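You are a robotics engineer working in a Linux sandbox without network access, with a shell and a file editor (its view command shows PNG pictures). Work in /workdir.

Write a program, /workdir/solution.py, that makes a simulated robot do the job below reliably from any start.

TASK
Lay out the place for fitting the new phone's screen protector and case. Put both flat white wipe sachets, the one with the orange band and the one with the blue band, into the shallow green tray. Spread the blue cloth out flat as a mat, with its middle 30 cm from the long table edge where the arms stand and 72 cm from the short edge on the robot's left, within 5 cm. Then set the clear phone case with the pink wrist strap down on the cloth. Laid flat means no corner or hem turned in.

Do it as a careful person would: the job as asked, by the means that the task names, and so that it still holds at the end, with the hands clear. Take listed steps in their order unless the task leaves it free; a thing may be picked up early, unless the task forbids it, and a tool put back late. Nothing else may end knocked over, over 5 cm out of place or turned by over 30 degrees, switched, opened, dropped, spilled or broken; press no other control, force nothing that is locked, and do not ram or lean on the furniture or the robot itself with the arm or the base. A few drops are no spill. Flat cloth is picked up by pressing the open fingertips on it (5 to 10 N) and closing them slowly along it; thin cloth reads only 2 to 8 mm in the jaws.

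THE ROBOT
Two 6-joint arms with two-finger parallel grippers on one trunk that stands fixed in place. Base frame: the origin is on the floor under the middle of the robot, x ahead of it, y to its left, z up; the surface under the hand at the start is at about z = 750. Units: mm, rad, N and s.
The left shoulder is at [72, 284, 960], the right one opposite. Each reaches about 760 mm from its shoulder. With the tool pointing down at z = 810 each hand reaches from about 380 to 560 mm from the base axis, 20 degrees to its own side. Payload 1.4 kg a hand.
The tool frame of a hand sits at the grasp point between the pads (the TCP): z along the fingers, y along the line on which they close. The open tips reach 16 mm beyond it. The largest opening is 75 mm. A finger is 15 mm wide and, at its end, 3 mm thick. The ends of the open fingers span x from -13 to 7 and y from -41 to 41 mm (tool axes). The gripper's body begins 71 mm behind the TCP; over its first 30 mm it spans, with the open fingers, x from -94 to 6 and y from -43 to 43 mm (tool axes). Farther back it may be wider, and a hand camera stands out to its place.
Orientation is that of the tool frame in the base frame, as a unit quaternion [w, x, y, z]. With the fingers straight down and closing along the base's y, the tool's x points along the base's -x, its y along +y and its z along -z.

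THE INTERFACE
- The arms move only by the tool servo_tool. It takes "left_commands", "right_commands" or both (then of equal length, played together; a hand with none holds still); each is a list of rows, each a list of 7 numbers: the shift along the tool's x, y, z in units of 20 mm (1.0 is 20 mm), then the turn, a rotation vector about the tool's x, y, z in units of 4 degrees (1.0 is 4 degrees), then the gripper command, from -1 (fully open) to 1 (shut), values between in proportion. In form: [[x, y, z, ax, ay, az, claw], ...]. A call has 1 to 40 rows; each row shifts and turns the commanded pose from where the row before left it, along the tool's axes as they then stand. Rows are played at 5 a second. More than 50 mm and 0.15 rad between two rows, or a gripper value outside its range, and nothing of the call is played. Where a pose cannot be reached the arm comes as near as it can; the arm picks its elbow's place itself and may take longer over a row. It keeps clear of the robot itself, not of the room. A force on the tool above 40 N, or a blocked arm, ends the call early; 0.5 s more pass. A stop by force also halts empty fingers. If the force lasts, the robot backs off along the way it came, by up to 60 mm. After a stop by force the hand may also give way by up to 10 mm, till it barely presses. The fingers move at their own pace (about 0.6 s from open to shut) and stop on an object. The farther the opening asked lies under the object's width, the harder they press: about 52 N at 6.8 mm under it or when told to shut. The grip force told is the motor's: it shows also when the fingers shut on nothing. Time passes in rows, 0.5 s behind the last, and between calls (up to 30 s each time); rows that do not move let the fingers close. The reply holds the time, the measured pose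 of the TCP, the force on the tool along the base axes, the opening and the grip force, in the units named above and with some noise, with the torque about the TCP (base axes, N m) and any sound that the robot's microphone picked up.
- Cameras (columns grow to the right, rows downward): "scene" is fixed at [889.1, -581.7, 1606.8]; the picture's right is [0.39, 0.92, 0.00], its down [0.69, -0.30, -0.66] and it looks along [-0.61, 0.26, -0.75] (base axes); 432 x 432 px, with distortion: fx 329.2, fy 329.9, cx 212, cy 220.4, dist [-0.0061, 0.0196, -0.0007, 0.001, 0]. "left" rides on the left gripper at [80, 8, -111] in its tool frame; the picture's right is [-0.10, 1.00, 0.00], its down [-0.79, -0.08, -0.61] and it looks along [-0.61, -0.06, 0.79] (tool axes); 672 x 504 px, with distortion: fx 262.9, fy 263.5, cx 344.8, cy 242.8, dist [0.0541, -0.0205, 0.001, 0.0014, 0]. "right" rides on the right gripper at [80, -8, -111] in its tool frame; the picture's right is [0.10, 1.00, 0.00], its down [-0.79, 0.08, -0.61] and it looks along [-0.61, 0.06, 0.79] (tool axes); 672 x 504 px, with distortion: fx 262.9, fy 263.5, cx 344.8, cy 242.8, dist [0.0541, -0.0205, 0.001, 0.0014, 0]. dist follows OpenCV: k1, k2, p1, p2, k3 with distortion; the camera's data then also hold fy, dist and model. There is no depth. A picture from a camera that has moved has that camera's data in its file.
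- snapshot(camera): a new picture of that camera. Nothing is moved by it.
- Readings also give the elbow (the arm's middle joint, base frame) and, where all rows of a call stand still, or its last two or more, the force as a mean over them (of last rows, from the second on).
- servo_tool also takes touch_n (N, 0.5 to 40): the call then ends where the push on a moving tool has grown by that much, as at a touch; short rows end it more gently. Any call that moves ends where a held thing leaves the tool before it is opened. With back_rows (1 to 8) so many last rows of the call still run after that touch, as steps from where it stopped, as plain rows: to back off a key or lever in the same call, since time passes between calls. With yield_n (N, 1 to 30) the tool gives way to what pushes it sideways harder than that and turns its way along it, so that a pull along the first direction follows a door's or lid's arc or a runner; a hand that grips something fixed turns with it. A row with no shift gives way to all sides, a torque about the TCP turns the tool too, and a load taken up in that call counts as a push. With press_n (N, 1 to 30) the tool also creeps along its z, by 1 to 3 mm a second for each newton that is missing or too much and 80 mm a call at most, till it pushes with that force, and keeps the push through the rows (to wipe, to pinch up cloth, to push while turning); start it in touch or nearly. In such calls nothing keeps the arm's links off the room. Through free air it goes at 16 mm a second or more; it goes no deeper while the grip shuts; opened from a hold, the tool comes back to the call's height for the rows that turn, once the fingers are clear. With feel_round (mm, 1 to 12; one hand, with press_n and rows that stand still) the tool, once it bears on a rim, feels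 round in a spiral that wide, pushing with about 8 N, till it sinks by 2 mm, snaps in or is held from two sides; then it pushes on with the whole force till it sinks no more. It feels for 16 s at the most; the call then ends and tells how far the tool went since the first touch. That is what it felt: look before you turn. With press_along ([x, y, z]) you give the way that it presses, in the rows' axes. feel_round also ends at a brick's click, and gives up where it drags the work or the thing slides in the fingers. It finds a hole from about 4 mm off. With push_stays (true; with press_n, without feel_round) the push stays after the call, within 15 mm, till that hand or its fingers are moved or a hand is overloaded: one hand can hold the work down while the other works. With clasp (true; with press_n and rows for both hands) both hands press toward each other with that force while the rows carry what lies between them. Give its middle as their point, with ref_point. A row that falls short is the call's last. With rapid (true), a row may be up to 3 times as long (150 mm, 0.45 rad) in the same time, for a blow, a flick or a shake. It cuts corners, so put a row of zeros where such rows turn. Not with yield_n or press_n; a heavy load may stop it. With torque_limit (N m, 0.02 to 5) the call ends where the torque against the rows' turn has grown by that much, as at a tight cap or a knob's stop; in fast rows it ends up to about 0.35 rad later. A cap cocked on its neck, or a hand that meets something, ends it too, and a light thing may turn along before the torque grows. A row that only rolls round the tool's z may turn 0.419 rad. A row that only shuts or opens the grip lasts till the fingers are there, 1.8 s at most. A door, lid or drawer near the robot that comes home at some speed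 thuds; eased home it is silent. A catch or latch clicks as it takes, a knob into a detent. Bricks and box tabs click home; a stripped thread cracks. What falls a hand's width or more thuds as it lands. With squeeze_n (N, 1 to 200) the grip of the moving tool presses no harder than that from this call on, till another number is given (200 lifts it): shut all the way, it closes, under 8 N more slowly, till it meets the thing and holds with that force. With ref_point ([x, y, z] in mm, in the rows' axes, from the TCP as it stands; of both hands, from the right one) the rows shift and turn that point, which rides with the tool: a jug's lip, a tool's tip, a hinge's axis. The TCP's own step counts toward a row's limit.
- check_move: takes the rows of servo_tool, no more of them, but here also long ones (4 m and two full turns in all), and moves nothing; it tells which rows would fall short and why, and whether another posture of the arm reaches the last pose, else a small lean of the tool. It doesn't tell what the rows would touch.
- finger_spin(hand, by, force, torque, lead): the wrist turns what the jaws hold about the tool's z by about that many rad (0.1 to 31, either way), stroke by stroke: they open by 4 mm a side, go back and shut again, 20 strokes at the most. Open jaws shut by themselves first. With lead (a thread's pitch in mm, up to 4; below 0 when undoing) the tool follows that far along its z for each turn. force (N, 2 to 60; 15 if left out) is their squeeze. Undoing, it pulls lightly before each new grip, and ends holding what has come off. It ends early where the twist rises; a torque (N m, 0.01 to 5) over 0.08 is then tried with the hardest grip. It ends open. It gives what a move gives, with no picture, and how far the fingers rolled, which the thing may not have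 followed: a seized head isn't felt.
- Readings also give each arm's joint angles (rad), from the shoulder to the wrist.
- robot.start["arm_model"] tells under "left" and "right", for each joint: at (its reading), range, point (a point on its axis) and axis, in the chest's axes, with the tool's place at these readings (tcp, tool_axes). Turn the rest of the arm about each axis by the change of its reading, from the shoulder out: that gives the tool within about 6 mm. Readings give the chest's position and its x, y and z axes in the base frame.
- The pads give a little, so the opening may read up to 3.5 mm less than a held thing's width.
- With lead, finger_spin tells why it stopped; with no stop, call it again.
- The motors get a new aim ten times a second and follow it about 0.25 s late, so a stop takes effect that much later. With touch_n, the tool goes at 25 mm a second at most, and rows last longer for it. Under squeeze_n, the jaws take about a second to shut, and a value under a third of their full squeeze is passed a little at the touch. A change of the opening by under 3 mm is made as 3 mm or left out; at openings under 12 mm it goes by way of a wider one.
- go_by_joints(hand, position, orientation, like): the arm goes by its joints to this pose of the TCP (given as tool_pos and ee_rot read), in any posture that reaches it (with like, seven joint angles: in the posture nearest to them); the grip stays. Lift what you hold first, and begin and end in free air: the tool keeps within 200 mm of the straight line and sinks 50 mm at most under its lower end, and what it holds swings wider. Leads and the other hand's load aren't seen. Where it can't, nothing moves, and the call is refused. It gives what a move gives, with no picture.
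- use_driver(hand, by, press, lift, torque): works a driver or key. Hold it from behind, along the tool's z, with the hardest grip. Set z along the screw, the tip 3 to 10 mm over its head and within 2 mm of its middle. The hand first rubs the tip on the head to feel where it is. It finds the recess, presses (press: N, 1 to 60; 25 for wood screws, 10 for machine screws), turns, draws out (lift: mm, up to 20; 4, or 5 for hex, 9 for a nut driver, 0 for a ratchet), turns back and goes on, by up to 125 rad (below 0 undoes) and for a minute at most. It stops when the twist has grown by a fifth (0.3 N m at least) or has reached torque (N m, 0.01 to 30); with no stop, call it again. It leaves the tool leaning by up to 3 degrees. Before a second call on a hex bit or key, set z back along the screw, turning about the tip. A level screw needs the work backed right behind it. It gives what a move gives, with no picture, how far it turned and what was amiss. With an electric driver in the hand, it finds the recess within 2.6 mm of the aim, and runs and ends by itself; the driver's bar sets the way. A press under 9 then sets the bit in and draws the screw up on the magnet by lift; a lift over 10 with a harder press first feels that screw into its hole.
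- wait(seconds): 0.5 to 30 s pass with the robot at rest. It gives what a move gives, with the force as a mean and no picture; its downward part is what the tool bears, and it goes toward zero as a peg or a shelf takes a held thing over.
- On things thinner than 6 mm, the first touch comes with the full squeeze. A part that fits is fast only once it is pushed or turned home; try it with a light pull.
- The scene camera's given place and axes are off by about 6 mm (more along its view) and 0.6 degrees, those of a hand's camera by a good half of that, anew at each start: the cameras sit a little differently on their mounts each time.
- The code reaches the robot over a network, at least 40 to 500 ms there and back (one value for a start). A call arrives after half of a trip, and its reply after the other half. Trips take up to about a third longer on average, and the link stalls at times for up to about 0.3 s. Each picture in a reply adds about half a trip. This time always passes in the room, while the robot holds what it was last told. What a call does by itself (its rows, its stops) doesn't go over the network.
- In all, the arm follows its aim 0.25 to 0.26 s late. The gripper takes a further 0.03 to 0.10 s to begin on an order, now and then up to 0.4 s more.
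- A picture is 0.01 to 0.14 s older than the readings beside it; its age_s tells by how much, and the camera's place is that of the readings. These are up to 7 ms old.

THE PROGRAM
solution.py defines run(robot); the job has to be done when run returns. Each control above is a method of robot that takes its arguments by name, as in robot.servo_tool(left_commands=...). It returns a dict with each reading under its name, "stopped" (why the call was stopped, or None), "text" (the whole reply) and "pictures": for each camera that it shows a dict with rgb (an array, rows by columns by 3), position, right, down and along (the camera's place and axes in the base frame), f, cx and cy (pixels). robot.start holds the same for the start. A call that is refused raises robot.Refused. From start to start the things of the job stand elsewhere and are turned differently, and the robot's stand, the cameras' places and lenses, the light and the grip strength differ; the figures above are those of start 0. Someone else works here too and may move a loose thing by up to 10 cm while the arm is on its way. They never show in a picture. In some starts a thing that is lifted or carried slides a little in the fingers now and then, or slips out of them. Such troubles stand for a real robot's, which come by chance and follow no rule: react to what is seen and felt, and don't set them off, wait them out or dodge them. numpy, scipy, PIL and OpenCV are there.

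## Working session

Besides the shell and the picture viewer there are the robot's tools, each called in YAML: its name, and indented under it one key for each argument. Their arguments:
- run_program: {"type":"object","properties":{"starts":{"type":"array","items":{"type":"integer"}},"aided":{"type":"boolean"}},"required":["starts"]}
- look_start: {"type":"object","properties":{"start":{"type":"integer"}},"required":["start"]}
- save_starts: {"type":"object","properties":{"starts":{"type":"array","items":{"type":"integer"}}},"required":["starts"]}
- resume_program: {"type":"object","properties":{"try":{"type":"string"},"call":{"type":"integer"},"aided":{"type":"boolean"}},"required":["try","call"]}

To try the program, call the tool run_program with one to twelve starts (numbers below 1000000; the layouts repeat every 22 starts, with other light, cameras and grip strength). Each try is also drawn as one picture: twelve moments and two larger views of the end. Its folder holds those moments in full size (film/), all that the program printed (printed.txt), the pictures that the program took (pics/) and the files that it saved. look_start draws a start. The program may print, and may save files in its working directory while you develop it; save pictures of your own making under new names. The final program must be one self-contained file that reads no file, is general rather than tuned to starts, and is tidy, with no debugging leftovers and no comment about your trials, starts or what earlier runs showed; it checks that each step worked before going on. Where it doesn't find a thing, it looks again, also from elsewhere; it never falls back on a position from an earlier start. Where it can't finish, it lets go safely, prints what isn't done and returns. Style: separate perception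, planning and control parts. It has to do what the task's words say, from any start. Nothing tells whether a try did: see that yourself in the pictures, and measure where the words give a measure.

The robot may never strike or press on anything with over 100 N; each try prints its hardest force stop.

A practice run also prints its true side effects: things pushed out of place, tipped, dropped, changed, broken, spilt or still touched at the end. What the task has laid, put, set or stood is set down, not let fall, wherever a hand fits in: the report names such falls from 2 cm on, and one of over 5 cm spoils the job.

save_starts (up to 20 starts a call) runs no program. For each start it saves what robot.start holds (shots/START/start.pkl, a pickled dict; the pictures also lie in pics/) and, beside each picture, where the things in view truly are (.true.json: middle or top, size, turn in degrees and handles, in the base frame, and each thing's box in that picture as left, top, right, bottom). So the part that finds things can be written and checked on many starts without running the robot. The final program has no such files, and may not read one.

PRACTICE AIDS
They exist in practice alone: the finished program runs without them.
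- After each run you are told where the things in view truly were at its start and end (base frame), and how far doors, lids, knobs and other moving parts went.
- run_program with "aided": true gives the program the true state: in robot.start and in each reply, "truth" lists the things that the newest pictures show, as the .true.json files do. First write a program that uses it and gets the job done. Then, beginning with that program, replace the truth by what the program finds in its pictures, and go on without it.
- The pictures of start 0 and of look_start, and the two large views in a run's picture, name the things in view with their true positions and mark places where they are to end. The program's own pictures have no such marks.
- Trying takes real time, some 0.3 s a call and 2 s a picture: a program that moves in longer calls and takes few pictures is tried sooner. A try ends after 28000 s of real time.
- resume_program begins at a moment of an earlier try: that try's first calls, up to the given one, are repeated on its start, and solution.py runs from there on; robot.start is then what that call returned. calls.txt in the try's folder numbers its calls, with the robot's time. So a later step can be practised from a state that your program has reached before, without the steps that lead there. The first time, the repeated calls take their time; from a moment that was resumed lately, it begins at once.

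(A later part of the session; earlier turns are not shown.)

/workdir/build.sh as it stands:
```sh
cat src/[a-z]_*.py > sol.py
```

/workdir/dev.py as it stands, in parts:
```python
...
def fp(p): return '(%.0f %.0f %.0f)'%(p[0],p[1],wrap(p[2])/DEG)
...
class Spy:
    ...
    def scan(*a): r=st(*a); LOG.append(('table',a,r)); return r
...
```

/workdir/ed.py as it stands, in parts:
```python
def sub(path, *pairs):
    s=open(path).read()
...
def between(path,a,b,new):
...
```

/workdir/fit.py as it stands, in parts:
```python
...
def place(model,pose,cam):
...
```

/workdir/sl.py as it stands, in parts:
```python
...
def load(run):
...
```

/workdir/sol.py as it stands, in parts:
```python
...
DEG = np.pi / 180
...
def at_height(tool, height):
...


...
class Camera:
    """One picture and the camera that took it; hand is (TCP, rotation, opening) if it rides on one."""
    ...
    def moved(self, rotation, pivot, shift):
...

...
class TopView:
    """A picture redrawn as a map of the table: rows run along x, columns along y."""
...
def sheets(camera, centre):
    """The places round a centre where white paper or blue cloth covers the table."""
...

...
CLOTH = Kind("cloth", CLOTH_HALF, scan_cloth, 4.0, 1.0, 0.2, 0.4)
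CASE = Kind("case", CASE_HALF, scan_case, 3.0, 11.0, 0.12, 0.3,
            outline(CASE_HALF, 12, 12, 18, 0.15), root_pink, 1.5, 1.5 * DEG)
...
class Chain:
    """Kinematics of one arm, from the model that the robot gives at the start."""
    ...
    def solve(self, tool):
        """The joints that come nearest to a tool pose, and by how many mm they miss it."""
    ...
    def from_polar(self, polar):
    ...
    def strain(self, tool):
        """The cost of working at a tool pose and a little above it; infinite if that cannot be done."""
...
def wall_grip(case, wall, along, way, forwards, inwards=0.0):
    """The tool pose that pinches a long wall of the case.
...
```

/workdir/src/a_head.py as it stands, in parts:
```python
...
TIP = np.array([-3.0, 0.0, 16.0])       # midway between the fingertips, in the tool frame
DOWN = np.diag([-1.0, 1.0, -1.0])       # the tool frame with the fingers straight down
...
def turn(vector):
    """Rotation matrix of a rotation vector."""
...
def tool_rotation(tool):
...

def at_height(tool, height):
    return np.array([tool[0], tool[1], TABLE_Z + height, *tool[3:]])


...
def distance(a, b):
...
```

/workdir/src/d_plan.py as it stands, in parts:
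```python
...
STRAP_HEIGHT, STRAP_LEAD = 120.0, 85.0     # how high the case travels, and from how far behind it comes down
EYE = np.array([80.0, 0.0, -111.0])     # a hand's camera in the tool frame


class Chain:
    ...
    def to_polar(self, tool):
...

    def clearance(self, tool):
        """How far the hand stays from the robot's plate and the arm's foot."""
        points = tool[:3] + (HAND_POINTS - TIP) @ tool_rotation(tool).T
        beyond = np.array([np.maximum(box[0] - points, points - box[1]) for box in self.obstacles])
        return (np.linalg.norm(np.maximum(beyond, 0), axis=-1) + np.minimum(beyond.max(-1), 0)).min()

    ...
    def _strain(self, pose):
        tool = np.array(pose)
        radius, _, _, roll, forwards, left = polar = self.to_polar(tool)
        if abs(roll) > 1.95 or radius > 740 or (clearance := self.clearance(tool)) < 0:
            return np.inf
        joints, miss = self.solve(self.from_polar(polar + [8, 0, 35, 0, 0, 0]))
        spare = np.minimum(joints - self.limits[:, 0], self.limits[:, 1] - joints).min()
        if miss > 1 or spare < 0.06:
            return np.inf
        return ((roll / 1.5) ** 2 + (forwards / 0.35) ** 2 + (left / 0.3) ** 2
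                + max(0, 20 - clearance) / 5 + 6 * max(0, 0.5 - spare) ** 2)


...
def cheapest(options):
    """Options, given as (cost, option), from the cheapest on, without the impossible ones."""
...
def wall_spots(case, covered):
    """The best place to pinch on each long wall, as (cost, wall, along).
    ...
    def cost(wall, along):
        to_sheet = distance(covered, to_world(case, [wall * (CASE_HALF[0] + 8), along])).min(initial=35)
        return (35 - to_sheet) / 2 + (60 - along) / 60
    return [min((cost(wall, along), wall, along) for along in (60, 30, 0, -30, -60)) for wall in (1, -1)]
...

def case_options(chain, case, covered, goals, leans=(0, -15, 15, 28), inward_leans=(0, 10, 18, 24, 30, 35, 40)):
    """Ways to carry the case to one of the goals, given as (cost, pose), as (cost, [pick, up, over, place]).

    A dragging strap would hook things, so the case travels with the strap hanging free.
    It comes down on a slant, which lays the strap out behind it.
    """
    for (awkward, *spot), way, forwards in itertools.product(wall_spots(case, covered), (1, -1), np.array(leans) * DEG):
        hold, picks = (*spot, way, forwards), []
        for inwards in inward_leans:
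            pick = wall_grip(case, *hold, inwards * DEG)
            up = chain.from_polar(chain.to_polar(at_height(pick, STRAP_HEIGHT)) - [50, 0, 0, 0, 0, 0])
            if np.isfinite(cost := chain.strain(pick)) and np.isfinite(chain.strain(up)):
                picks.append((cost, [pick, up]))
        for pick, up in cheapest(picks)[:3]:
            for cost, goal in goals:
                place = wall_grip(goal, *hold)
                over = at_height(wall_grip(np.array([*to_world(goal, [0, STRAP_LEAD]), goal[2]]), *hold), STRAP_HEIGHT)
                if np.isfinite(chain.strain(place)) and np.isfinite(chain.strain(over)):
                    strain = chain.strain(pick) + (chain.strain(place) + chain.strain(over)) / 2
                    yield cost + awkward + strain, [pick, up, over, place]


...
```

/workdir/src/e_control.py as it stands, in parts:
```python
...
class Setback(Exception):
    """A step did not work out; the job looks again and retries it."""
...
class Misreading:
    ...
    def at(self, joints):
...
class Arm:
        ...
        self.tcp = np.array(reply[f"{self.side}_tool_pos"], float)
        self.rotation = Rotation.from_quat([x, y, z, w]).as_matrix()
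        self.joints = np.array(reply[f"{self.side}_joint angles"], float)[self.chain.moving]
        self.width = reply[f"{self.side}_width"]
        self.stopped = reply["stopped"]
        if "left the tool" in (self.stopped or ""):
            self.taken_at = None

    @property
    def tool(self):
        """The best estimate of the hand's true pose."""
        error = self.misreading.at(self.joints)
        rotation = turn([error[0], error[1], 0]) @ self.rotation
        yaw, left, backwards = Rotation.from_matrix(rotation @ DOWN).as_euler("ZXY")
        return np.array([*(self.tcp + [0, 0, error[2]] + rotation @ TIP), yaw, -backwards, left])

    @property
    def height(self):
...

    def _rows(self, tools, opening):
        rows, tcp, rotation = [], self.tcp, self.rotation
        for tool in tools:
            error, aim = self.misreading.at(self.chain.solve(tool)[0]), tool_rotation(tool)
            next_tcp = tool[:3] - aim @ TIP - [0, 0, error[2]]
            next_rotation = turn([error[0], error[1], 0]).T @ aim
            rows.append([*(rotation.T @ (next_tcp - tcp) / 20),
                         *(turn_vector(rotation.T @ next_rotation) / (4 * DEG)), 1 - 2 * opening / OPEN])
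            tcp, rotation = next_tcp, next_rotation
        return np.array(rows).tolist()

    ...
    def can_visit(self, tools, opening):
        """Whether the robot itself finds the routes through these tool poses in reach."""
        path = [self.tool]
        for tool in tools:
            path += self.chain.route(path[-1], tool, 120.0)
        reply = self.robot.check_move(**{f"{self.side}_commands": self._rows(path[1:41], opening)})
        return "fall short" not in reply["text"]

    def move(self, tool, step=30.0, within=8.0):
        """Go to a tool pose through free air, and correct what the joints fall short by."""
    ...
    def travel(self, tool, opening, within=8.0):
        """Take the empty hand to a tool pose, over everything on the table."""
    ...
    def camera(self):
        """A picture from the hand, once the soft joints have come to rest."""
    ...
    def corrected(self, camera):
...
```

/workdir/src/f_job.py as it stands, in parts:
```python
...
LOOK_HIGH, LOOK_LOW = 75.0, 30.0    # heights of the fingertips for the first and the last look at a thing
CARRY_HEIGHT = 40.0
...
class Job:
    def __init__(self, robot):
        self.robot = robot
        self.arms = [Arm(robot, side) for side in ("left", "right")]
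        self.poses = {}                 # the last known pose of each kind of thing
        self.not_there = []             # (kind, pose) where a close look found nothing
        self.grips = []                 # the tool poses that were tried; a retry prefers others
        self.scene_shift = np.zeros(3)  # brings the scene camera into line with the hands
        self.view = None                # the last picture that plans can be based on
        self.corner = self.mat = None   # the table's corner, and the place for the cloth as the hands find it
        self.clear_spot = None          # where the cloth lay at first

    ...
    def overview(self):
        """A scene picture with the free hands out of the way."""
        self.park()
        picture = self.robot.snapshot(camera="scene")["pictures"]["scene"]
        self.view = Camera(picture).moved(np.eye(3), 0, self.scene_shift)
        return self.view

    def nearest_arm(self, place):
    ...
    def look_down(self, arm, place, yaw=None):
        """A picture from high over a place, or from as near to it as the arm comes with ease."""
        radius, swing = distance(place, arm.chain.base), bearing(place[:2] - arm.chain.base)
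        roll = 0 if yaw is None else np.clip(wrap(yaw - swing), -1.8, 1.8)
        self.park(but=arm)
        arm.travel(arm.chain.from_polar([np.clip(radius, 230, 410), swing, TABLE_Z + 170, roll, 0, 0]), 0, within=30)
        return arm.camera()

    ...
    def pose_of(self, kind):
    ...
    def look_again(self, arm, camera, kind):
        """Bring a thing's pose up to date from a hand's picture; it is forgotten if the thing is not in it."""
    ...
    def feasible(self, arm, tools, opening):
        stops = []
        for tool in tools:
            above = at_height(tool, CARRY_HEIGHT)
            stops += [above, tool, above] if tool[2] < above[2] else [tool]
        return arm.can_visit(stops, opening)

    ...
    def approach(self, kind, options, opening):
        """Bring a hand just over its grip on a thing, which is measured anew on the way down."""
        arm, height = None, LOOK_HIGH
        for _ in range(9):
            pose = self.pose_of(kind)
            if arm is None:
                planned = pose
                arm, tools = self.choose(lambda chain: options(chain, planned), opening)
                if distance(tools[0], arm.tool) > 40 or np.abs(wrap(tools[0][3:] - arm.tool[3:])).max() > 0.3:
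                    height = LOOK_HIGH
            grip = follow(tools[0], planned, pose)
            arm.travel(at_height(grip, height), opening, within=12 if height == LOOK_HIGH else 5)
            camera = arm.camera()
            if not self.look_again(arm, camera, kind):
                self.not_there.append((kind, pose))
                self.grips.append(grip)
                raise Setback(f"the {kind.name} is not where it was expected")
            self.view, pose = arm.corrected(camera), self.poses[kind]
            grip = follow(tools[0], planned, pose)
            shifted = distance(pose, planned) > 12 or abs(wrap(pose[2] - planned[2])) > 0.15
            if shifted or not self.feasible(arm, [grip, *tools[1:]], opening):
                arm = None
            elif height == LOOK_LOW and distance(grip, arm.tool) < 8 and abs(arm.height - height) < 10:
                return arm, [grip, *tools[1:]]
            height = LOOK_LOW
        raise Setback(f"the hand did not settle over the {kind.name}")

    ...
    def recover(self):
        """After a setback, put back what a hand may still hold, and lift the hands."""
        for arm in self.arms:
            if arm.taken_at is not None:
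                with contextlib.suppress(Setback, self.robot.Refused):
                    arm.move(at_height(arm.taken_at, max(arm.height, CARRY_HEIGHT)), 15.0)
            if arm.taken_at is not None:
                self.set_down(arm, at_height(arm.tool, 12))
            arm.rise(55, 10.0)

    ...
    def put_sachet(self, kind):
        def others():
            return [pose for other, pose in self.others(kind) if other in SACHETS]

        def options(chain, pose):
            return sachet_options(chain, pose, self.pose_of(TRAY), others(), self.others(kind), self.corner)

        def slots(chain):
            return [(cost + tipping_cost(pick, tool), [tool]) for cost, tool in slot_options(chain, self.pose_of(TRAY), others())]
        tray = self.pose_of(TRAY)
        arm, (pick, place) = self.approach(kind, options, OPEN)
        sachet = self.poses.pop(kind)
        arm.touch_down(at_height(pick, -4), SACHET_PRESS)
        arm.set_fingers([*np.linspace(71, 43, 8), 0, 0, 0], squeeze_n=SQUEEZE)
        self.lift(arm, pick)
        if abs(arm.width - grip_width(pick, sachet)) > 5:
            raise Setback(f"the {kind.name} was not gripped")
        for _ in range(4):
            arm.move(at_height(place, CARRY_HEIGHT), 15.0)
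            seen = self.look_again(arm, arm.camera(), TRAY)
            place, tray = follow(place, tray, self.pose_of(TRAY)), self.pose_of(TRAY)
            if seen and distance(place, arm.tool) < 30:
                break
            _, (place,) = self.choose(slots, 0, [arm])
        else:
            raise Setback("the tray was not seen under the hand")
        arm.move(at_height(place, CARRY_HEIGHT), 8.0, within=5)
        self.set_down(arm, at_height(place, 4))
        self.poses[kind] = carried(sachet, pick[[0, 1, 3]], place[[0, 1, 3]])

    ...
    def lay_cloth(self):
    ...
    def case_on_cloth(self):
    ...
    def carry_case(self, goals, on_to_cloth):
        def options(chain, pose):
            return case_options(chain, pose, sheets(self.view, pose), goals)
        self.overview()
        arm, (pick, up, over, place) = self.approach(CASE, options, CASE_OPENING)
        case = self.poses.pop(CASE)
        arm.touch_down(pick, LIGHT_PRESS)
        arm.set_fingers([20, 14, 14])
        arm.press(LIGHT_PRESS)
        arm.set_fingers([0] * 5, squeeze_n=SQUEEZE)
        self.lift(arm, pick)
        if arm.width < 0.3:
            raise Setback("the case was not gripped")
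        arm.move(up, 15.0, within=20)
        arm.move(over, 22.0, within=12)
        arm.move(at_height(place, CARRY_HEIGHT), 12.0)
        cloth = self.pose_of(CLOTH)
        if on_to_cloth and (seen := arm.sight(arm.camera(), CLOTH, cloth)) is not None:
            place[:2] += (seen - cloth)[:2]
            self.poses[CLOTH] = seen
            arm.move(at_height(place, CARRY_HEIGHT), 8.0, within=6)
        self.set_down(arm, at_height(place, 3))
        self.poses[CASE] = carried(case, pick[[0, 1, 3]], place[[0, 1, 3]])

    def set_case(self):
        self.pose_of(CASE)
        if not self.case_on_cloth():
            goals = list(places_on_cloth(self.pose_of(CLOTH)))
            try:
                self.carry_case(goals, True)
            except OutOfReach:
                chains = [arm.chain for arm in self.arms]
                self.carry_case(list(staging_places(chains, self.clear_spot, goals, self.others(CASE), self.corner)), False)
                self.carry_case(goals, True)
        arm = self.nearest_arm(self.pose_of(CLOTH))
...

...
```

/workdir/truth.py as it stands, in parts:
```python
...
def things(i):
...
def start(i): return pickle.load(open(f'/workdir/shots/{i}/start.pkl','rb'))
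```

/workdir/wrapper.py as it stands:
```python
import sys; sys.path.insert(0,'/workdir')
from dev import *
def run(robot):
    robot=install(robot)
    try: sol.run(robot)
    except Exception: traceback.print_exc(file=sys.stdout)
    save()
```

run_program:
  starts: [18]

```text
start 18: the program ran to its end; ended at 138 s after 111 calls; force stops 0; side effects: none; picture: runs/021_start18/film.png
truly, at the start (base frame, mm): dry wipe sachet middle [272.0, 274.0, 751.0], turned 67.0 degrees; fitting tray middle [407.0, 162.0, 756.0], turned -173.0 degrees; wet wipe sachet middle [298.0, 102.0, 751.0], turned 64.0 degrees; microfibre cloth middle [354.0, -102.0, 751.0], its own corners [[272.0, -31.0, 751.0], [284.0, -179.0, 751.0], [431.0, -171.0, 751.0], [419.0, -24.0, 751.0]], 100% lying open; clear middle patch top [500.0, -270.0, 750.0], turned -90.0 degrees; clear phone case middle [572.0, 334.0, 758.0], turned -133.0 degrees; screen protector middle [536.0, 354.0, 751.0], turned -170.0 degrees; backing film middle [540.0, 355.0, 751.0], turned -170.0 degrees; paper sleeve middle [534.0, 369.0, 752.0]; wrist strap middle [643.0, 203.0, 754.0]; trapezium card middle [336.0, -491.0, 750.0], turned -85.0 degrees; card holder middle [462.0, -457.0, 752.0], turned -92.0 degrees; triangle card middle [420.0, -481.0, 751.0], turned -54.0 degrees; strap collar middle [647.0, 258.0, 756.0], turned to -0.8 degrees (shut -95.0, open 95.0); circle card middle [400.0, -503.0, 750.0], turned -90.0 degrees; star card middle [360.0, -513.0, 751.0], turned -90.0 degrees
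truly, at the end (base frame, mm): dry wipe sachet middle [272.0, 274.0, 751.0], turned 67.0 degrees; fitting tray middle [407.0, 162.0, 756.0], turned -173.0 degrees; wet wipe sachet middle [298.0, 102.0, 751.0], turned 64.0 degrees; microfibre cloth middle [354.0, -102.0, 751.0], its own corners [[272.0, -31.0, 751.0], [284.0, -179.0, 751.0], [431.0, -171.0, 751.0], [419.0, -24.0, 751.0]], 100% lying open; clear middle patch top [500.0, -270.0, 750.0], turned -90.0 degrees; clear phone case middle [572.0, 334.0, 758.0], turned -133.0 degrees; screen protector middle [536.0, 354.0, 751.0], turned -170.0 degrees; backing film middle [540.0, 355.0, 751.0], turned -170.0 degrees; paper sleeve middle [534.0, 369.0, 752.0]; wrist strap middle [643.0, 203.0, 754.0]; strap collar middle [647.0, 258.0, 756.0], turned to -0.8 degrees (shut -95.0, open 95.0); trapezium card middle [336.0, -491.0, 750.0], turned -85.0 degrees; star card middle [360.0, -513.0, 751.0], turned -90.0 degrees; new phone middle [682.0, 26.0, 755.0], turned -90.0 degrees; triangle card middle [420.0, -481.0, 751.0], turned -54.0 degrees; circle card middle [400.0, -503.0, 750.0], turned -90.0 degrees
truly, parts that move: strap collar turns from -95 (shut) to 95 (open) degrees: -0.8 at the start, -0.8 to -0.8 on the way, -0.8 at the end
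ed elbow 1.03 read elbow 0.88 reached 487 (546 278 h118 y-43 p14.6 s0.9) None
     ('(403 170 7)', array([ 0.6, -4.4, -2.2]), np.float64(0.97)) (406 170 h167 y-21 p4.5 s1.4)
     ('(403 170 7)', array([ 0.5, -4.4, -2.2]), np.float64(0.99)) (406 170 h167 y-21 p4.5 s1.4)
     ('(403 170 7)', array([ 0.6, -4.4, -2.3]), np.float64(0.99)) (405 170 h167 y-21 p4.5 s1.4)
r 505 planned elbow 0.87 read elbow 0.64 reached 506 (564 274 h118 y-43 p15.3 s0.9) None
     ('(403 170 7)', array([ 0.5, -4.3, -2.4]), np.float64(1.0)) (404 172 h169 y-21 p4.3 s1.7)
     ('(404 169 7)', array([ 0.3, -4.6, -2.4]), np.float64(1.0)) (404 172 h169 y-21 p4.3 s1.7)
     ('(403 170 7)', array([ 0.6, -4.4, -2.5]), np.float64(0.99)) (404 172 h169 y-21 p4.3 s1.7)
r 520 planned elbow 0.66 read elbow 0.28 reached 514 (573 276 h102 y-42 p13.9 s0.0) None
     None (400 173 h184 y-21 p6.0 s1.9)
     ('(403 170 7)', array([ 0.4, -4.4, -1.7]), np.float64(0.97)) (402 173 h186 y-21 p6.5 s1.9)
     ('(404 170 7)', array([ 0.5, -4.4, -1.6]), np.float64(0.96)) (402 172 h186 y-21 p6.5 s1.9)
r 530 planned elbow 0.42 read elbow 0.27 reached 505 (563 255 h101 y-40 p11.3 s-0.4) None
     ('(413 166 7)', array([  1. ,  -2.8, -10.4]), np.float64(0.99)) (399 177 h177 y-21 p5.8 s2.2)
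     ('(403 169 7)', array([ 0.4, -4.4, -1.7]), np.float64(1.0)) (401 175 h179 y-21 p6.4 s2.1)
     ('(404 169 7)', array([ 0.4, -4.7, -1.7]), np.float64(1.0)) (401 175 h179 y-21 p6.5 s2.1)
r 540 planned elbow 0.14 read elbow 0.28 reached 506 (562 247 h108 y-39 p11.6 s0.1) None
     ('(456 131 10)', array([ 0.5, -4.2, -1.5]), 0) (401 172 h181 y-21 p6.3 s2.1)
     ('(404 170 7)', array([ 0.6, -4.4, -1.5]), np.float64(0.95)) (403 172 h183 y-21 p6.7 s2.1)
     ('(404 170 7)', array([ 0.5, -4.4, -1.6]), np.float64(0.96)) (403 172 h183 y-21 p6.7 s2.1)
r 550 planned elbow 0.09 read elbow 0.30 reached 505 (561 238 h110 y-38 p11.5 s0.3) None
     None (400 175 h182 y-21 p5.8 s2.2)
     ('(404 169 7)', array([ 0.5, -4.5, -1.9]), np.float64(0.97)) (402 174 h184 y-21 p6.3 s2.2)
     ('(404 169 7)', array([ 0.4, -4.6, -2. ]), np.float64(0.96)) (402 174 h184 y-21 p6.3 s2.2)
r 565 planned elbow 0.08 read elbow 0.27 reached 502 (556 226 h131 y-36 p11.8 s1.5) None
     ('(403 170 7)', array([ 0.5, -4.3, -2.1]), np.float64(1.0)) (401 173 h163 y-21 p3.2 s1.7)
     ('(403 169 7)', array([ 0.4, -4.4, -2.3]), np.float64(1.0)) (401 173 h163 y-21 p3.3 s1.6)
     ('(404 169 7)', array([ 0.3, -4.5, -2.4]), np.float64(0.99)) (401 173 h163 y-21 p3.3 s1.6)
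```

```bash
cd /workdir && cat > jl.py <<'E'
import pickle
from sol import *
np.set_printoptions(precision=2,suppress=True,linewidth=200)
S=pickle.load(open('shots/7/start.pkl','rb'))
c=Chain(S,'right')
case=np.array([752,-130,-178*DEG])
for f in (-15,0,15,28):
 for inw in (24,30,35,40,45,50):
  t=wall_grip(case,1,60,-1,f*DEG,inw*DEG)
  print(f,inw,t[:2].round(),[round(c.solve(at_height(t,h))[0][2],2) for h in (7,40,55,75)],c.solve(t)[0],'%.1f'%c.strain(t))
print([round(c.solve(c.from_polar([r,0,750+170,0,0,0]))[0][2],2) for r in (380,410,430)])
E
python jl.py
```

```text
-15 24 [ 716. -191.] [np.float64(0.03), np.float64(0.03), np.float64(0.62), np.float64(0.58)] [ 0.32  1.65  0.03  1.1   1.93 -1.31] inf
-15 30 [ 717. -191.] [np.float64(0.03), np.float64(0.03), np.float64(0.03), np.float64(0.61)] [ 0.32  1.66  0.03  0.99  1.96 -1.31] inf
-15 35 [ 717. -191.] [np.float64(0.07), np.float64(0.03), np.float64(0.03), np.float64(0.03)] [ 0.33  1.66  0.07  0.88  1.99 -1.31] inf
-15 40 [ 717. -191.] [np.float64(0.24), np.float64(0.24), np.float64(0.28), np.float64(0.14)] [ 0.34  1.6   0.24  0.69  2.02 -1.32] inf
-15 45 [ 717. -191.] [np.float64(0.68), np.float64(0.7), np.float64(0.69), np.float64(0.67)] [ 0.34  1.41  0.68  0.35  2.04 -1.33] 8.3
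-15 50 [ 718. -191.] [np.float64(0.87), np.float64(0.89), np.float64(0.89), np.float64(0.89)] [ 0.35  1.35  0.87  0.13  2.06 -1.34] 9.9
0 24 [ 716. -191.] [np.float64(0.03), np.float64(0.03), np.float64(0.61), np.float64(0.57)] [ 0.25  1.62  0.03  1.06  1.65 -1.38] inf
0 30 [ 717. -191.] [np.float64(0.03), np.float64(0.03), np.float64(0.03), np.float64(0.6)] [ 0.25  1.64  0.03  0.95  1.68 -1.38] inf
0 35 [ 717. -191.] [np.float64(0.6), np.float64(0.56), np.float64(0.52), np.float64(0.45)] [ 0.26  1.38  0.6   0.56  1.7  -1.39] inf
0 40 [ 717. -191.] [np.float64(0.87), np.float64(0.86), np.float64(0.85), np.float64(0.82)] [ 0.26  1.28  0.87  0.32  1.72 -1.39] 6.3
0 45 [ 717. -191.] [np.float64(1.04), np.float64(1.05), np.float64(1.04), np.float64(1.02)] [ 0.27  1.22  1.04  0.11  1.74 -1.4 ] 7.8
0 50 [ 718. -191.] [np.float64(1.16), np.float64(1.18), np.float64(1.18), np.float64(1.17)] [ 0.27  1.19  1.17 -0.08  1.75 -1.42] 9.4
15 24 [ 716. -191.] [np.float64(0.03), np.float64(0.16), np.float64(0.61), np.float64(0.56)] [ 0.17  1.61  0.03  1.03  1.37 -1.45] inf
15 30 [ 717. -191.] [np.float64(0.44), np.float64(0.33), np.float64(0.24), np.float64(0.14)] [ 0.17  1.43  0.44  0.72  1.38 -1.45] inf
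15 35 [ 717. -191.] [np.float64(0.82), np.float64(0.79), np.float64(0.78), np.float64(0.74)] [ 0.18  1.27  0.82  0.42  1.39 -1.45] 5.6
15 40 [ 717. -191.] [np.float64(1.02), np.float64(1.01), np.float64(1.0), np.float64(0.98)] [ 0.18  1.2   1.02  0.2   1.4  -1.46] 6.9
15 45 [ 717. -191.] [np.float64(1.17), np.float64(1.17), np.float64(1.17), np.float64(1.15)] [ 0.18  1.16  1.17  0.01  1.41 -1.47] 8.3
15 50 [ 718. -191.] [np.float64(1.28), np.float64(1.29), np.float64(1.3), np.float64(1.29)] [ 0.18  1.14  1.28 -0.17  1.42 -1.47] 9.9
28 24 [ 716. -191.] [np.float64(0.03), np.float64(0.18), np.float64(0.61), np.float64(0.56)] [ 0.1   1.62  0.03  1.02  1.11 -1.5 ] inf
28 30 [ 717. -191.] [np.float64(0.48), np.float64(0.4), np.float64(0.32), np.float64(0.21)] [ 0.1   1.42  0.48  0.69  1.11 -1.51] inf
28 35 [ 717. -191.] [np.float64(0.83), np.float64(0.82), np.float64(0.8), np.float64(0.76)] [ 0.1   1.27  0.83  0.4   1.12 -1.51] 7.0
28 40 [ 717. -191.] [np.float64(1.02), np.float64(1.02), np.float64(1.01), np.float64(0.99)] [ 0.1   1.21  1.02  0.19  1.13 -1.51] 8.3
28 45 [ 717. -191.] [np.float64(1.17), np.float64(1.17), np.float64(1.17), np.float64(1.16)] [ 0.1   1.17  1.17 -0.    1.13 -1.52] 9.7
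28 50 [ 718. -191.] [np.float64(1.28), np.float64(1.29), np.float64(1.29), np.float64(1.29)] [ 0.1   1.15  1.28 -0.18  1.14 -1.52] 11.3
[np.float64(1.22), np.float64(0.97), np.float64(0.74)]
```

```bash
cd /workdir && cp wrapper.py solution.py && cat ed.py && cat > p.py <<'E'
from ed import *
sub('src/a_head.py',
('''def at_height(tool, height):''','''def tool_pose(tcp, rotation):
    yaw, left, backwards = Rotation.from_matrix(rotation @ DOWN).as_euler("ZXY")
    return np.array([*(tcp + rotation @ TIP), yaw, -backwards, left])


def at_height(tool, height):'''))
sub('src/d_plan.py',
('''EYE = np.array([80.0, 0.0, -111.0])     # a hand's camera in the tool frame
''','''EYE = np.array([80.0, 0.0, -111.0])     # a hand's camera in the tool frame
ELBOW, LEAST_BEND = 2, 0.68             # an arm that is straighter than this strays far from its readings
'''),
('''    def clearance(self, tool):''','''    def above(self, tool, height):
        """A pose over a tool pose; far out it is drawn in, as the reach shrinks with the height."""
        polar = self.to_polar(at_height(tool, height))
        polar[0] -= max(height - 35, 0) * np.clip((polar[0] - 300) / 250, 0, 0.6)
        return self.from_polar(polar)

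    def clearance(self, tool):'''),
('''        if miss > 1 or spare < 0.06:
            return np.inf
        return ((roll / 1.5) ** 2 + (forwards / 0.35) ** 2 + (left / 0.3) ** 2
                + max(0, 20 - clearance) / 5 + 6 * max(0, 0.5 - spare) ** 2)''',
'''        if miss > 1 or spare < 0.06 or joints[ELBOW] < LEAST_BEND - 0.2:
            return np.inf
        return ((roll / 1.5) ** 2 + (forwards / 0.35) ** 2 + (left / 0.3) ** 2 + max(0, 20 - clearance) / 5
                + 6 * max(0, 0.5 - spare) ** 2 + 10 * max(0, 1.05 - joints[ELBOW]) ** 2)'''),
('''inward_leans=(0, 10, 18, 24, 30, 35, 40)''','''inward_leans=(0, 10, 18, 24, 30, 35, 40, 45)'''),
('''            up = chain.from_polar(chain.to_polar(at_height(pick, STRAP_HEIGHT)) - [50, 0, 0, 0, 0, 0])
''','''            up = chain.above(pick, STRAP_HEIGHT)
'''),
('''cheapest(picks)[:3]''','''cheapest(picks)[:4]'''))
between('src/e_control.py','''        error = self.misreading.at(self.joints)
        rotation = turn''','''    @property
    def height''','''        error = self.misreading.at(self.joints)
        return tool_pose(self.tcp + [0, 0, error[2]], turn([error[0], error[1], 0]) @ self.rotation)

''')
between('src/e_control.py','''    def _rows(self''','''            rows.append(''','''    def _as_read(self, tool):
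        """The TCP and the rotation that the readings show when the hand truly is at a tool pose."""
        error, rotation = self.misreading.at(self.chain.solve(tool)[0]), tool_rotation(tool)
        return tool[:3] - rotation @ TIP - [0, 0, error[2]], turn([error[0], error[1], 0]).T @ rotation

    def _rows(self, tools, opening):
        rows, tcp, rotation = [], self.tcp, self.rotation
        for next_tcp, next_rotation in map(self._as_read, tools):
''')
sub('src/e_control.py',
('''        """Whether the robot itself finds the routes through these tool poses in reach."""
''','''        """Whether the elbow stays bent at these tool poses, and the robot finds the routes between them in reach."""
        if any(self.chain.solve(tool_pose(*self._as_read(tool)))[0][ELBOW] < LEAST_BEND for tool in tools):
            return False
'''))
sub('src/f_job.py',
('''        self.view = None                # the last picture that plans can be based on
''',''),
('''        self.view = Camera(picture).moved(np.eye(3), 0, self.scene_shift)
        return self.view
''','''        return Camera(picture).moved(np.eye(3), 0, self.scene_shift)
'''),
('np.clip(radius, 230, 410)','np.clip(radius, 230, 400)'),
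('''        stops = []
        for tool in tools:''','''        stops = [] if arm.taken_at is not None else [arm.chain.above(tools[0], LOOK_HIGH)]
        for tool in tools:'''),
('''arm.travel(at_height(grip, height), opening''','''arm.travel(arm.chain.above(grip, height), opening'''),
('''            camera = arm.camera()
            if not self.look_again(arm, camera, kind):
                self.not_there''','''            if not self.look_again(arm, arm.camera(), kind):
                self.not_there'''),
('''            self.view, pose = arm.corrected(camera), self.poses[kind]
''','''            pose = self.poses[kind]
'''),
('''                    arm.move(at_height(arm.taken_at, max(arm.height, CARRY_HEIGHT)), 15.0)
''','''                    arm.move(arm.chain.above(arm.taken_at, max(arm.height, CARRY_HEIGHT)), 15.0)
'''),
('''            if seen and distance(place, arm.tool) < 30:''','''            if seen and distance(place, arm.tool) < 30 and self.feasible(arm, [place], 0):'''),
('''            return case_options(chain, pose, sheets(self.view, pose), goals)
        self.overview()
''','''            return case_options(chain, pose, sheets(scene, pose), goals)
        scene = self.overview()
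'''),
('''            place[:2] += (seen - cloth)[:2]
            self.poses[CLOTH] = seen
''','''            place[:2] += (seen - cloth)[:2]
            self.poses[CLOTH] = seen
            if distance(seen, cloth) > 30:
                raise Setback("the cloth has been moved")
'''),
('''        self.pose_of(CASE)
        if not self.case_on_cloth():
''','''        self.pose_of(CASE)
        if distance(self.pose_of(CLOTH), self.mat) > 32:
            self.lay_cloth()
        if not self.case_on_cloth():
'''))
E
python p.py && sh build.sh && cat > ws.py <<'E'
from tb import *
from dev import fp
import collections
C=collections.Counter()
for i in range(102):
    s=start(i); T={}
    for j in (i%22,i%22+22,i%22+44,i%22+66): T={**things(j),**T}
    cam=Camera(s['pictures']['scene'])
    sc,pose=CASE.scan(TopView(cam,(400,-30),(450,680),3,11))[0]
    sp=wall_spots(pose,sheets(cam,pose)); key=tuple(x[1:] for x in sp); C[key]+=1
    if key!=((1,60),(-1,60)) or i<6: print(i,fp(pose),[(round(a,1),b,c) for a,b,c in sp],len(sheets(cam,pose)))
print(C)
E
python ws.py
```

```text
def sub(path, *pairs):
    s=open(path).read()
    for a,b in pairs:
        assert a in s,(path,a)
        s=s.replace(a,b)
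    open(path,'w').write(s)
def between(path,a,b,new):
    s=open(path).read(); i=s.index(a); j=s.index(b,i) if b else len(s)
    open(path,'w').write(s[:i]+new+s[j:])
0 (631 -98 -175) [(np.float64(2.6), 1, 60), (np.float64(0.0), -1, 60)] 671
1 (517 376 -130) [(np.float64(2.0), 1, 60), (np.float64(0.0), -1, 60)] 896
2 (580 433 -130) [(np.float64(2.0), 1, 60), (np.float64(0.0), -1, 60)] 778
3 (577 382 -135) [(np.float64(3.0), 1, 60), (np.float64(0.0), -1, 60)] 846
4 (679 -77 -175) [(np.float64(2.6), 1, 60), (np.float64(0.0), -1, 60)] 856
5 (691 -146 -180) [(np.float64(3.3), 1, 60), (np.float64(0.0), -1, 60)] 706
41 (574 370 -130) [(np.float64(15.2), 1, -60), (np.float64(0.0), -1, 60)] 1447
74 (559 436 -130) [(np.float64(4.0), 1, 60), (np.float64(0.5), -1, 30)] 969
96 (568 436 -130) [(np.float64(2.0), 1, 60), (np.float64(0.5), -1, 30)] 1020
97 (586 -125 -175) [(np.float64(4.0), 1, 60), (np.float64(0.5), -1, 30)] 806
Counter({((1, 60), (-1, 60)): 98, ((1, 60), (-1, 30)): 3, ((1, -60), (-1, 60)): 1})
```

```bash
cd /workdir && sed -i 's|(35 - to_sheet) / 2 + (60 - along) / 60|(35 - to_sheet) / 2 + (60 - along) / 20|' src/d_plan.py && sh build.sh && cat > sm.sh <<'E'
#!/bin/sh
# summary of the setbacks in a run
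for d in runs/$1_*; do echo "== $d $(tail -1 $d/out.txt | cut -c1-100)"; grep -n 'SETBACK\|NONE\|check:\|Traceback\|Error\|passed its limit' $d/out.txt | grep -v 'no hand can reach' | cut -c1-170; done
E
```

```text
(no output)
```

run_program:
  starts: [18,0,4,9,13,14]

```text
start 18: the program ran to its end; ended at 261 s after 181 calls; force stops 0; side effects: none; picture: runs/022_start18/film.png
truly, at the start (base frame, mm): dry wipe sachet middle [272.0, 274.0, 751.0], turned 67.0 degrees; fitting tray middle [407.0, 162.0, 756.0], turned -173.0 degrees; wet wipe sachet middle [298.0, 102.0, 751.0], turned 64.0 degrees; microfibre cloth middle [354.0, -102.0, 751.0], its own corners [[272.0, -31.0, 751.0], [284.0, -179.0, 751.0], [431.0, -171.0, 751.0], [419.0, -24.0, 751.0]], 100% lying open; clear middle patch top [500.0, -270.0, 750.0], turned -90.0 degrees; clear phone case middle [572.0, 334.0, 758.0], turned -133.0 degrees; screen protector middle [536.0, 354.0, 751.0], turned -170.0 degrees; backing film middle [540.0, 355.0, 751.0], turned -170.0 degrees; paper sleeve middle [534.0, 369.0, 752.0]; wrist strap middle [643.0, 203.0, 754.0]; trapezium card middle [336.0, -491.0, 750.0], turned -85.0 degrees; card holder middle [462.0, -457.0, 752.0], turned -92.0 degrees; triangle card middle [420.0, -481.0, 751.0], turned -54.0 degrees; strap collar middle [647.0, 258.0, 756.0], turned to -0.8 degrees (shut -95.0, open 95.0); circle card middle [400.0, -503.0, 750.0], turned -90.0 degrees; star card middle [360.0, -513.0, 751.0], turned -90.0 degrees
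truly, at the end (base frame, mm): dry wipe sachet middle [402.0, 204.0, 755.0], turned 6.0 degrees; fitting tray middle [407.0, 164.0, 756.0], turned -173.0 degrees; wet wipe sachet middle [411.0, 129.0, 755.0], turned 97.0 degrees; microfibre cloth middle [496.0, -294.0, 750.0], its own corners [[415.0, -223.0, 751.0], [425.0, -370.0, 751.0], [572.0, -364.0, 751.0], [563.0, -216.0, 751.0]], 100% lying open; clear middle patch top [500.0, -270.0, 750.0], turned -90.0 degrees; clear phone case middle [494.0, -292.0, 756.0], turned 85.0 degrees; wrist strap middle [337.0, -287.0, 754.0]; strap collar middle [387.0, -296.0, 756.0], turned to 1.0 degrees (shut -95.0, open 95.0); strap ring middle [405.0, -289.0, 756.0], turned to 52.2 degrees (shut -55.0, open 105.0); trapezium card middle [336.0, -491.0, 750.0], turned -85.0 degrees; star card middle [360.0, -513.0, 751.0], turned -90.0 degrees; triangle card middle [420.0, -481.0, 751.0], turned -54.0 degrees; circle card middle [400.0, -503.0, 750.0], turned -90.0 degrees; card holder middle [462.0, -457.0, 752.0], turned -92.0 degrees; paper sleeve middle [534.0, 369.0, 753.0]; screen protector middle [537.0, 355.0, 752.0], turned -170.0 degrees
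truly, parts that move: strap collar turns from -95 (shut) to 95 (open) degrees: -0.8 at the start, -11.2 to 90.3 on the way, 1 at the end; new phone power key slides from 0 (shut) to 1 (open) mm: -0 at the start, -0 to -0 on the way, -0 at the end; new phone volume down key slides from 0 (shut) to 1 (open) mm: -0 at the start, -0 to -0 on the way, -0 at the end; strap ring turns from -55 (shut) to 105 (open) degrees: 0.1 at the start, -20.3 to 52.8 on the way, 52.2 at the end

start 0: the program ran to its end; ended at 164 s after 100 calls; force stops 0; side effects: none; picture: runs/022_start0/film.png
truly, at the start (base frame, mm): dry wipe sachet middle [372.0, 95.0, 751.0], turned 150.0 degrees; fitting tray middle [465.0, -35.0, 756.0], turned 143.0 degrees; wet wipe sachet middle [301.0, -40.0, 751.0], turned 33.0 degrees; microfibre cloth middle [178.0, -252.0, 751.0], its own corners [[170.0, -144.0, 751.0], [74.0, -256.0, 751.0], [184.0, -355.0, 751.0], [280.0, -243.0, 751.0]], 100% lying open; clear middle patch top [163.0, -474.0, 750.0], turned -135.0 degrees; clear phone case middle [641.0, -98.0, 758.0], turned -178.0 degrees; new phone middle [501.0, -394.0, 755.0], turned -135.0 degrees; felt squeegee middle [406.0, -597.0, 753.0], turned -123.0 degrees; wrist strap middle [598.0, -240.0, 754.0]; card holder middle [3.0, -579.0, 752.0], turned -137.0 degrees; screen protector middle [629.0, -58.0, 751.0], turned 145.0 degrees; backing film middle [632.0, -60.0, 751.0], turned 145.0 degrees; paper sleeve middle [638.0, -46.0, 752.0]; triangle card middle [-43.0, -566.0, 751.0], turned -99.0 degrees; strap collar middle [640.0, -205.0, 756.0], turned to -0.8 degrees (shut -95.0, open 95.0)
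truly, at the end (base frame, mm): dry wipe sachet middle [447.0, -66.0, 755.0], turned -38.0 degrees; fitting tray middle [467.0, -33.0, 756.0], turned 143.0 degrees; wet wipe sachet middle [495.0, -7.0, 755.0], turned 145.0 degrees; microfibre cloth middle [178.0, -252.0, 751.0], its own corners [[170.0, -144.0, 751.0], [74.0, -256.0, 751.0], [184.0, -355.0, 751.0], [280.0, -243.0, 751.0]], 100% lying open; clear middle patch top [163.0, -474.0, 750.0], turned -135.0 degrees; clear phone case middle [641.0, -98.0, 758.0], turned -178.0 degrees; new phone middle [501.0, -394.0, 755.0], turned -135.0 degrees; felt squeegee middle [406.0, -597.0, 753.0], turned -123.0 degrees
truly, parts that move: strap collar turns from -95 (shut) to 95 (open) degrees: -0.8 at the start, -0.8 to -0.8 on the way, -0.8 at the end; strap ring turns from -55 (shut) to 105 (open) degrees: 0.1 at the start, 0.1 to 0.1 on the way, 0.1 at the end

start 4: the program ran to its end; ended at 171 s after 101 calls; force stops 0; side effects: none; picture: runs/022_start4/film.png
truly, at the start (base frame, mm): dry wipe sachet middle [329.0, 86.0, 751.0], turned -56.0 degrees; fitting tray middle [502.0, 62.0, 756.0], turned 48.0 degrees; wet wipe sachet middle [359.0, 0.0, 751.0], turned 111.0 degrees; microfibre cloth middle [213.0, -216.0, 751.0], its own corners [[206.0, -109.0, 751.0], [110.0, -221.0, 751.0], [219.0, -319.0, 751.0], [315.0, -207.0, 751.0]], 100% lying open; clear middle patch top [198.0, -438.0, 750.0], turned -135.0 degrees; clear phone case middle [676.0, -62.0, 758.0], turned -178.0 degrees; new phone middle [536.0, -358.0, 755.0], turned -135.0 degrees; card holder middle [39.0, -543.0, 752.0], turned -137.0 degrees; felt squeegee middle [442.0, -562.0, 753.0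], turned -123.0 degrees; triangle card middle [-8.0, -531.0, 751.0], turned -99.0 degrees; circle card middle [-37.0, -532.0, 750.0], turned -135.0 degrees; screen protector middle [665.0, -22.0, 751.0], turned 145.0 degrees; backing film middle [668.0, -25.0, 751.0], turned 145.0 degrees; wrist strap middle [633.0, -205.0, 754.0]
truly, at the end (base frame, mm): dry wipe sachet middle [476.0, 86.0, 755.0], turned 49.0 degrees; fitting tray middle [502.0, 65.0, 756.0], turned 49.0 degrees; wet wipe sachet middle [535.0, 37.0, 755.0], turned 48.0 degrees; microfibre cloth middle [213.0, -216.0, 751.0], its own corners [[206.0, -109.0, 751.0], [110.0, -221.0, 751.0], [219.0, -319.0, 751.0], [315.0, -207.0, 751.0]], 100% lying open; clear middle patch top [198.0, -438.0, 750.0], turned -135.0 degrees; clear phone case middle [676.0, -62.0, 758.0], turned -178.0 degrees; new phone middle [536.0, -358.0, 755.0], turned -135.0 degrees; felt squeegee middle [442.0, -562.0, 753.0], turned -123.0 degrees; card holder middle [39.0, -543.0, 752.0], turned -137.0 degrees
truly, parts that move: strap collar turns from -95 (shut) to 95 (open) degrees: -0.8 at the start, -0.8 to -0.8 on the way, -0.8 at the end; strap ring turns from -55 (shut) to 105 (open) degrees: 0.1 at the start, 0.1 to 0.1 on the way, 0.1 at the end

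start 9: the program ran to its end; ended at 324 s after 209 calls; force stops 0; side effects: none; picture: runs/022_start9/film.png
truly, at the start (base frame, mm): dry wipe sachet middle [218.0, -38.0, 751.0], turned 118.0 degrees; fitting tray middle [445.0, -37.0, 756.0], turned 130.0 degrees; wet wipe sachet middle [293.0, -126.0, 751.0], turned -41.0 degrees; microfibre cloth middle [142.0, -287.0, 751.0], its own corners [[135.0, -180.0, 751.0], [39.0, -292.0, 751.0], [148.0, -390.0, 751.0], [244.0, -278.0, 751.0]], 100% lying open; clear middle patch top [127.0, -509.0, 750.0], turned -135.0 degrees; clear phone case middle [605.0, -133.0, 758.0], turned -178.0 degrees; new phone middle [465.0, -429.0, 755.0], turned -135.0 degrees; felt squeegee middle [371.0, -633.0, 753.0], turned -123.0 degrees; wrist strap middle [563.0, -276.0, 754.0]; screen protector middle [594.0, -93.0, 751.0], turned 145.0 degrees; backing film middle [597.0, -95.0, 751.0], turned 145.0 degrees; paper sleeve middle [603.0, -81.0, 752.0]; strap collar middle [604.0, -240.0, 756.0], turned to -0.8 degrees (shut -95.0, open 95.0); card holder middle [-32.0, -614.0, 752.0], turned -137.0 degrees
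truly, at the end (base frame, mm): dry wipe sachet middle [420.0, -64.0, 755.0], turned 40.0 degrees; fitting tray middle [442.0, -38.0, 756.0], turned 130.0 degrees; wet wipe sachet middle [469.0, -12.0, 755.0], turned -50.0 degrees; microfibre cloth middle [206.0, -554.0, 750.0], its own corners [[270.0, -467.0, 751.0], [124.0, -491.0, 751.0], [144.0, -637.0, 751.0], [289.0, -611.0, 750.0]], 100% lying open; clear middle patch top [127.0, -509.0, 750.0], turned -135.0 degrees; clear phone case middle [212.0, -566.0, 756.0], turned 78.0 degrees; new phone middle [465.0, -429.0, 755.0], turned -135.0 degrees; strap collar middle [105.0, -546.0, 756.0], turned to 0.8 degrees (shut -95.0, open 95.0); wrist strap middle [67.0, -510.0, 754.0]; felt squeegee middle [371.0, -633.0, 753.0], turned -123.0 degrees
truly, parts that move: strap collar turns from -95 (shut) to 95 (open) degrees: -0.8 at the start, -0.8 to 89.2 on the way, 0.8 at the end; strap ring turns from -55 (shut) to 105 (open) degrees: 0.1 at the start, -20.9 to 33.2 on the way, 22.2 at the end; new phone power key slides from 0 (shut) to 1 (open) mm: -0 at the start, -0 to -0 on the way, -0 at the end; new phone volume down key slides from 0 (shut) to 1 (open) mm: -0 at the start, -0 to -0 on the way, -0 at the end; new phone volume up key slides from 0 (shut) to 1 (open) mm: -0 at the start, -0 to -0 on the way, -0 at the end

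start 13: the program ran to its end; ended at 172 s after 96 calls; force stops 0; side effects: none; picture: runs/022_start13/film.png
truly, at the start (base frame, mm): dry wipe sachet middle [346.0, -37.0, 751.0], turned 132.0 degrees; fitting tray middle [525.0, -95.0, 756.0], turned 116.0 degrees; wet wipe sachet middle [334.0, -145.0, 751.0], turned -18.0 degrees; microfibre cloth middle [248.0, -322.0, 751.0], its own corners [[241.0, -215.0, 751.0], [145.0, -327.0, 751.0], [254.0, -425.0, 751.0], [350.0, -313.0, 751.0]], 100% lying open; clear middle patch top [233.0, -544.0, 750.0], turned -135.0 degrees; clear phone case middle [711.0, -169.0, 758.0], turned -178.0 degrees; new phone middle [571.0, -464.0, 755.0], turned -135.0 degrees
truly, at the end (base frame, mm): dry wipe sachet middle [489.0, -107.0, 755.0], turned 115.0 degrees; fitting tray middle [527.0, -97.0, 756.0], turned 116.0 degrees; wet wipe sachet middle [578.0, -74.0, 755.0], turned 26.0 degrees; microfibre cloth middle [248.0, -322.0, 751.0], its own corners [[241.0, -215.0, 751.0], [145.0, -327.0, 751.0], [254.0, -425.0, 751.0], [350.0, -313.0, 751.0]], 100% lying open; clear middle patch top [233.0, -544.0, 750.0], turned -135.0 degrees; clear phone case middle [711.0, -169.0, 758.0], turned -178.0 degrees
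truly, parts that move: strap collar turns from -95 (shut) to 95 (open) degrees: -0.8 at the start, -0.8 to -0.8 on the way, -0.8 at the end; strap ring turns from -55 (shut) to 105 (open) degrees: 0.1 at the start, 0.1 to 0.1 on the way, 0.1 at the end

start 14: the program ran to its end; ended at 247 s after 170 calls; force stops 0; side effects: none; picture: runs/022_start14/film.png
truly, at the start (base frame, mm): dry wipe sachet middle [253.0, 444.0, 751.0], turned 80.0 degrees; fitting tray middle [373.0, 348.0, 756.0], turned 24.0 degrees; wet wipe sachet middle [281.0, 160.0, 751.0], turned -137.0 degrees; microfibre cloth middle [354.0, -2.0, 751.0], its own corners [[272.0, 69.0, 751.0], [284.0, -79.0, 751.0], [431.0, -71.0, 751.0], [419.0, 76.0, 751.0]], 100% lying open; clear middle patch top [500.0, -170.0, 750.0], turned -90.0 degrees; clear phone case middle [572.0, 434.0, 758.0], turned -133.0 degrees; trapezium card middle [336.0, -391.0, 750.0], turned -85.0 degrees; triangle card middle [420.0, -381.0, 751.0], turned -54.0 degrees; card holder middle [462.0, -357.0, 752.0], turned -92.0 degrees; star card middle [360.0, -413.0, 751.0], turned -90.0 degrees; circle card middle [400.0, -403.0, 750.0], turned -90.0 degrees
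truly, at the end (base frame, mm): dry wipe sachet middle [355.0, 380.0, 755.0], turned 114.0 degrees; fitting tray middle [373.0, 348.0, 756.0], turned 24.0 degrees; wet wipe sachet middle [388.0, 313.0, 755.0], turned -67.0 degrees; microfibre cloth middle [494.0, -162.0, 750.0], its own corners [[418.0, -85.0, 751.0], [421.0, -232.0, 751.0], [566.0, -236.0, 751.0], [566.0, -89.0, 751.0]], 100% lying open; clear middle patch top [500.0, -170.0, 750.0], turned -90.0 degrees; clear phone case middle [493.0, -160.0, 756.0], turned 120.0 degrees; trapezium card middle [336.0, -391.0, 750.0], turned -85.0 degrees; wrist strap middle [357.0, -238.0, 754.0]; star card middle [360.0, -413.0, 751.0], turned -90.0 degrees; circle card middle [400.0, -403.0, 750.0], turned -90.0 degrees; triangle card middle [420.0, -381.0, 751.0], turned -54.0 degrees; strap collar middle [406.0, -223.0, 756.0], turned to 1.0 degrees (shut -95.0, open 95.0); square card middle [300.0, -508.0, 750.0], turned -80.0 degrees; card holder middle [462.0, -357.0, 752.0], turned -92.0 degrees; clear wrapper middle [433.0, -483.0, 752.0]; screen protector middle [536.0, 454.0, 752.0], turned -171.0 degrees
truly, parts that move: strap collar turns from -95 (shut) to 95 (open) degrees: -0.8 at the start, -4.3 to 90.7 on the way, 1 at the end; new phone power key slides from 0 (shut) to 1 (open) mm: -0 at the start, -0 to -0 on the way, -0 at the end; new phone volume down key slides from 0 (shut) to 1 (open) mm: -0 at the start, -0 to -0 on the way, -0 at the end; new phone volume up key slides from 0 (shut) to 1 (open) mm: -0 at the start, -0 to -0 on the way, -0 at the end; strap ring turns from -55 (shut) to 105 (open) degrees: 0.1 at the start, -25.5 to 44.1 on the way, 44.1 at the end
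```

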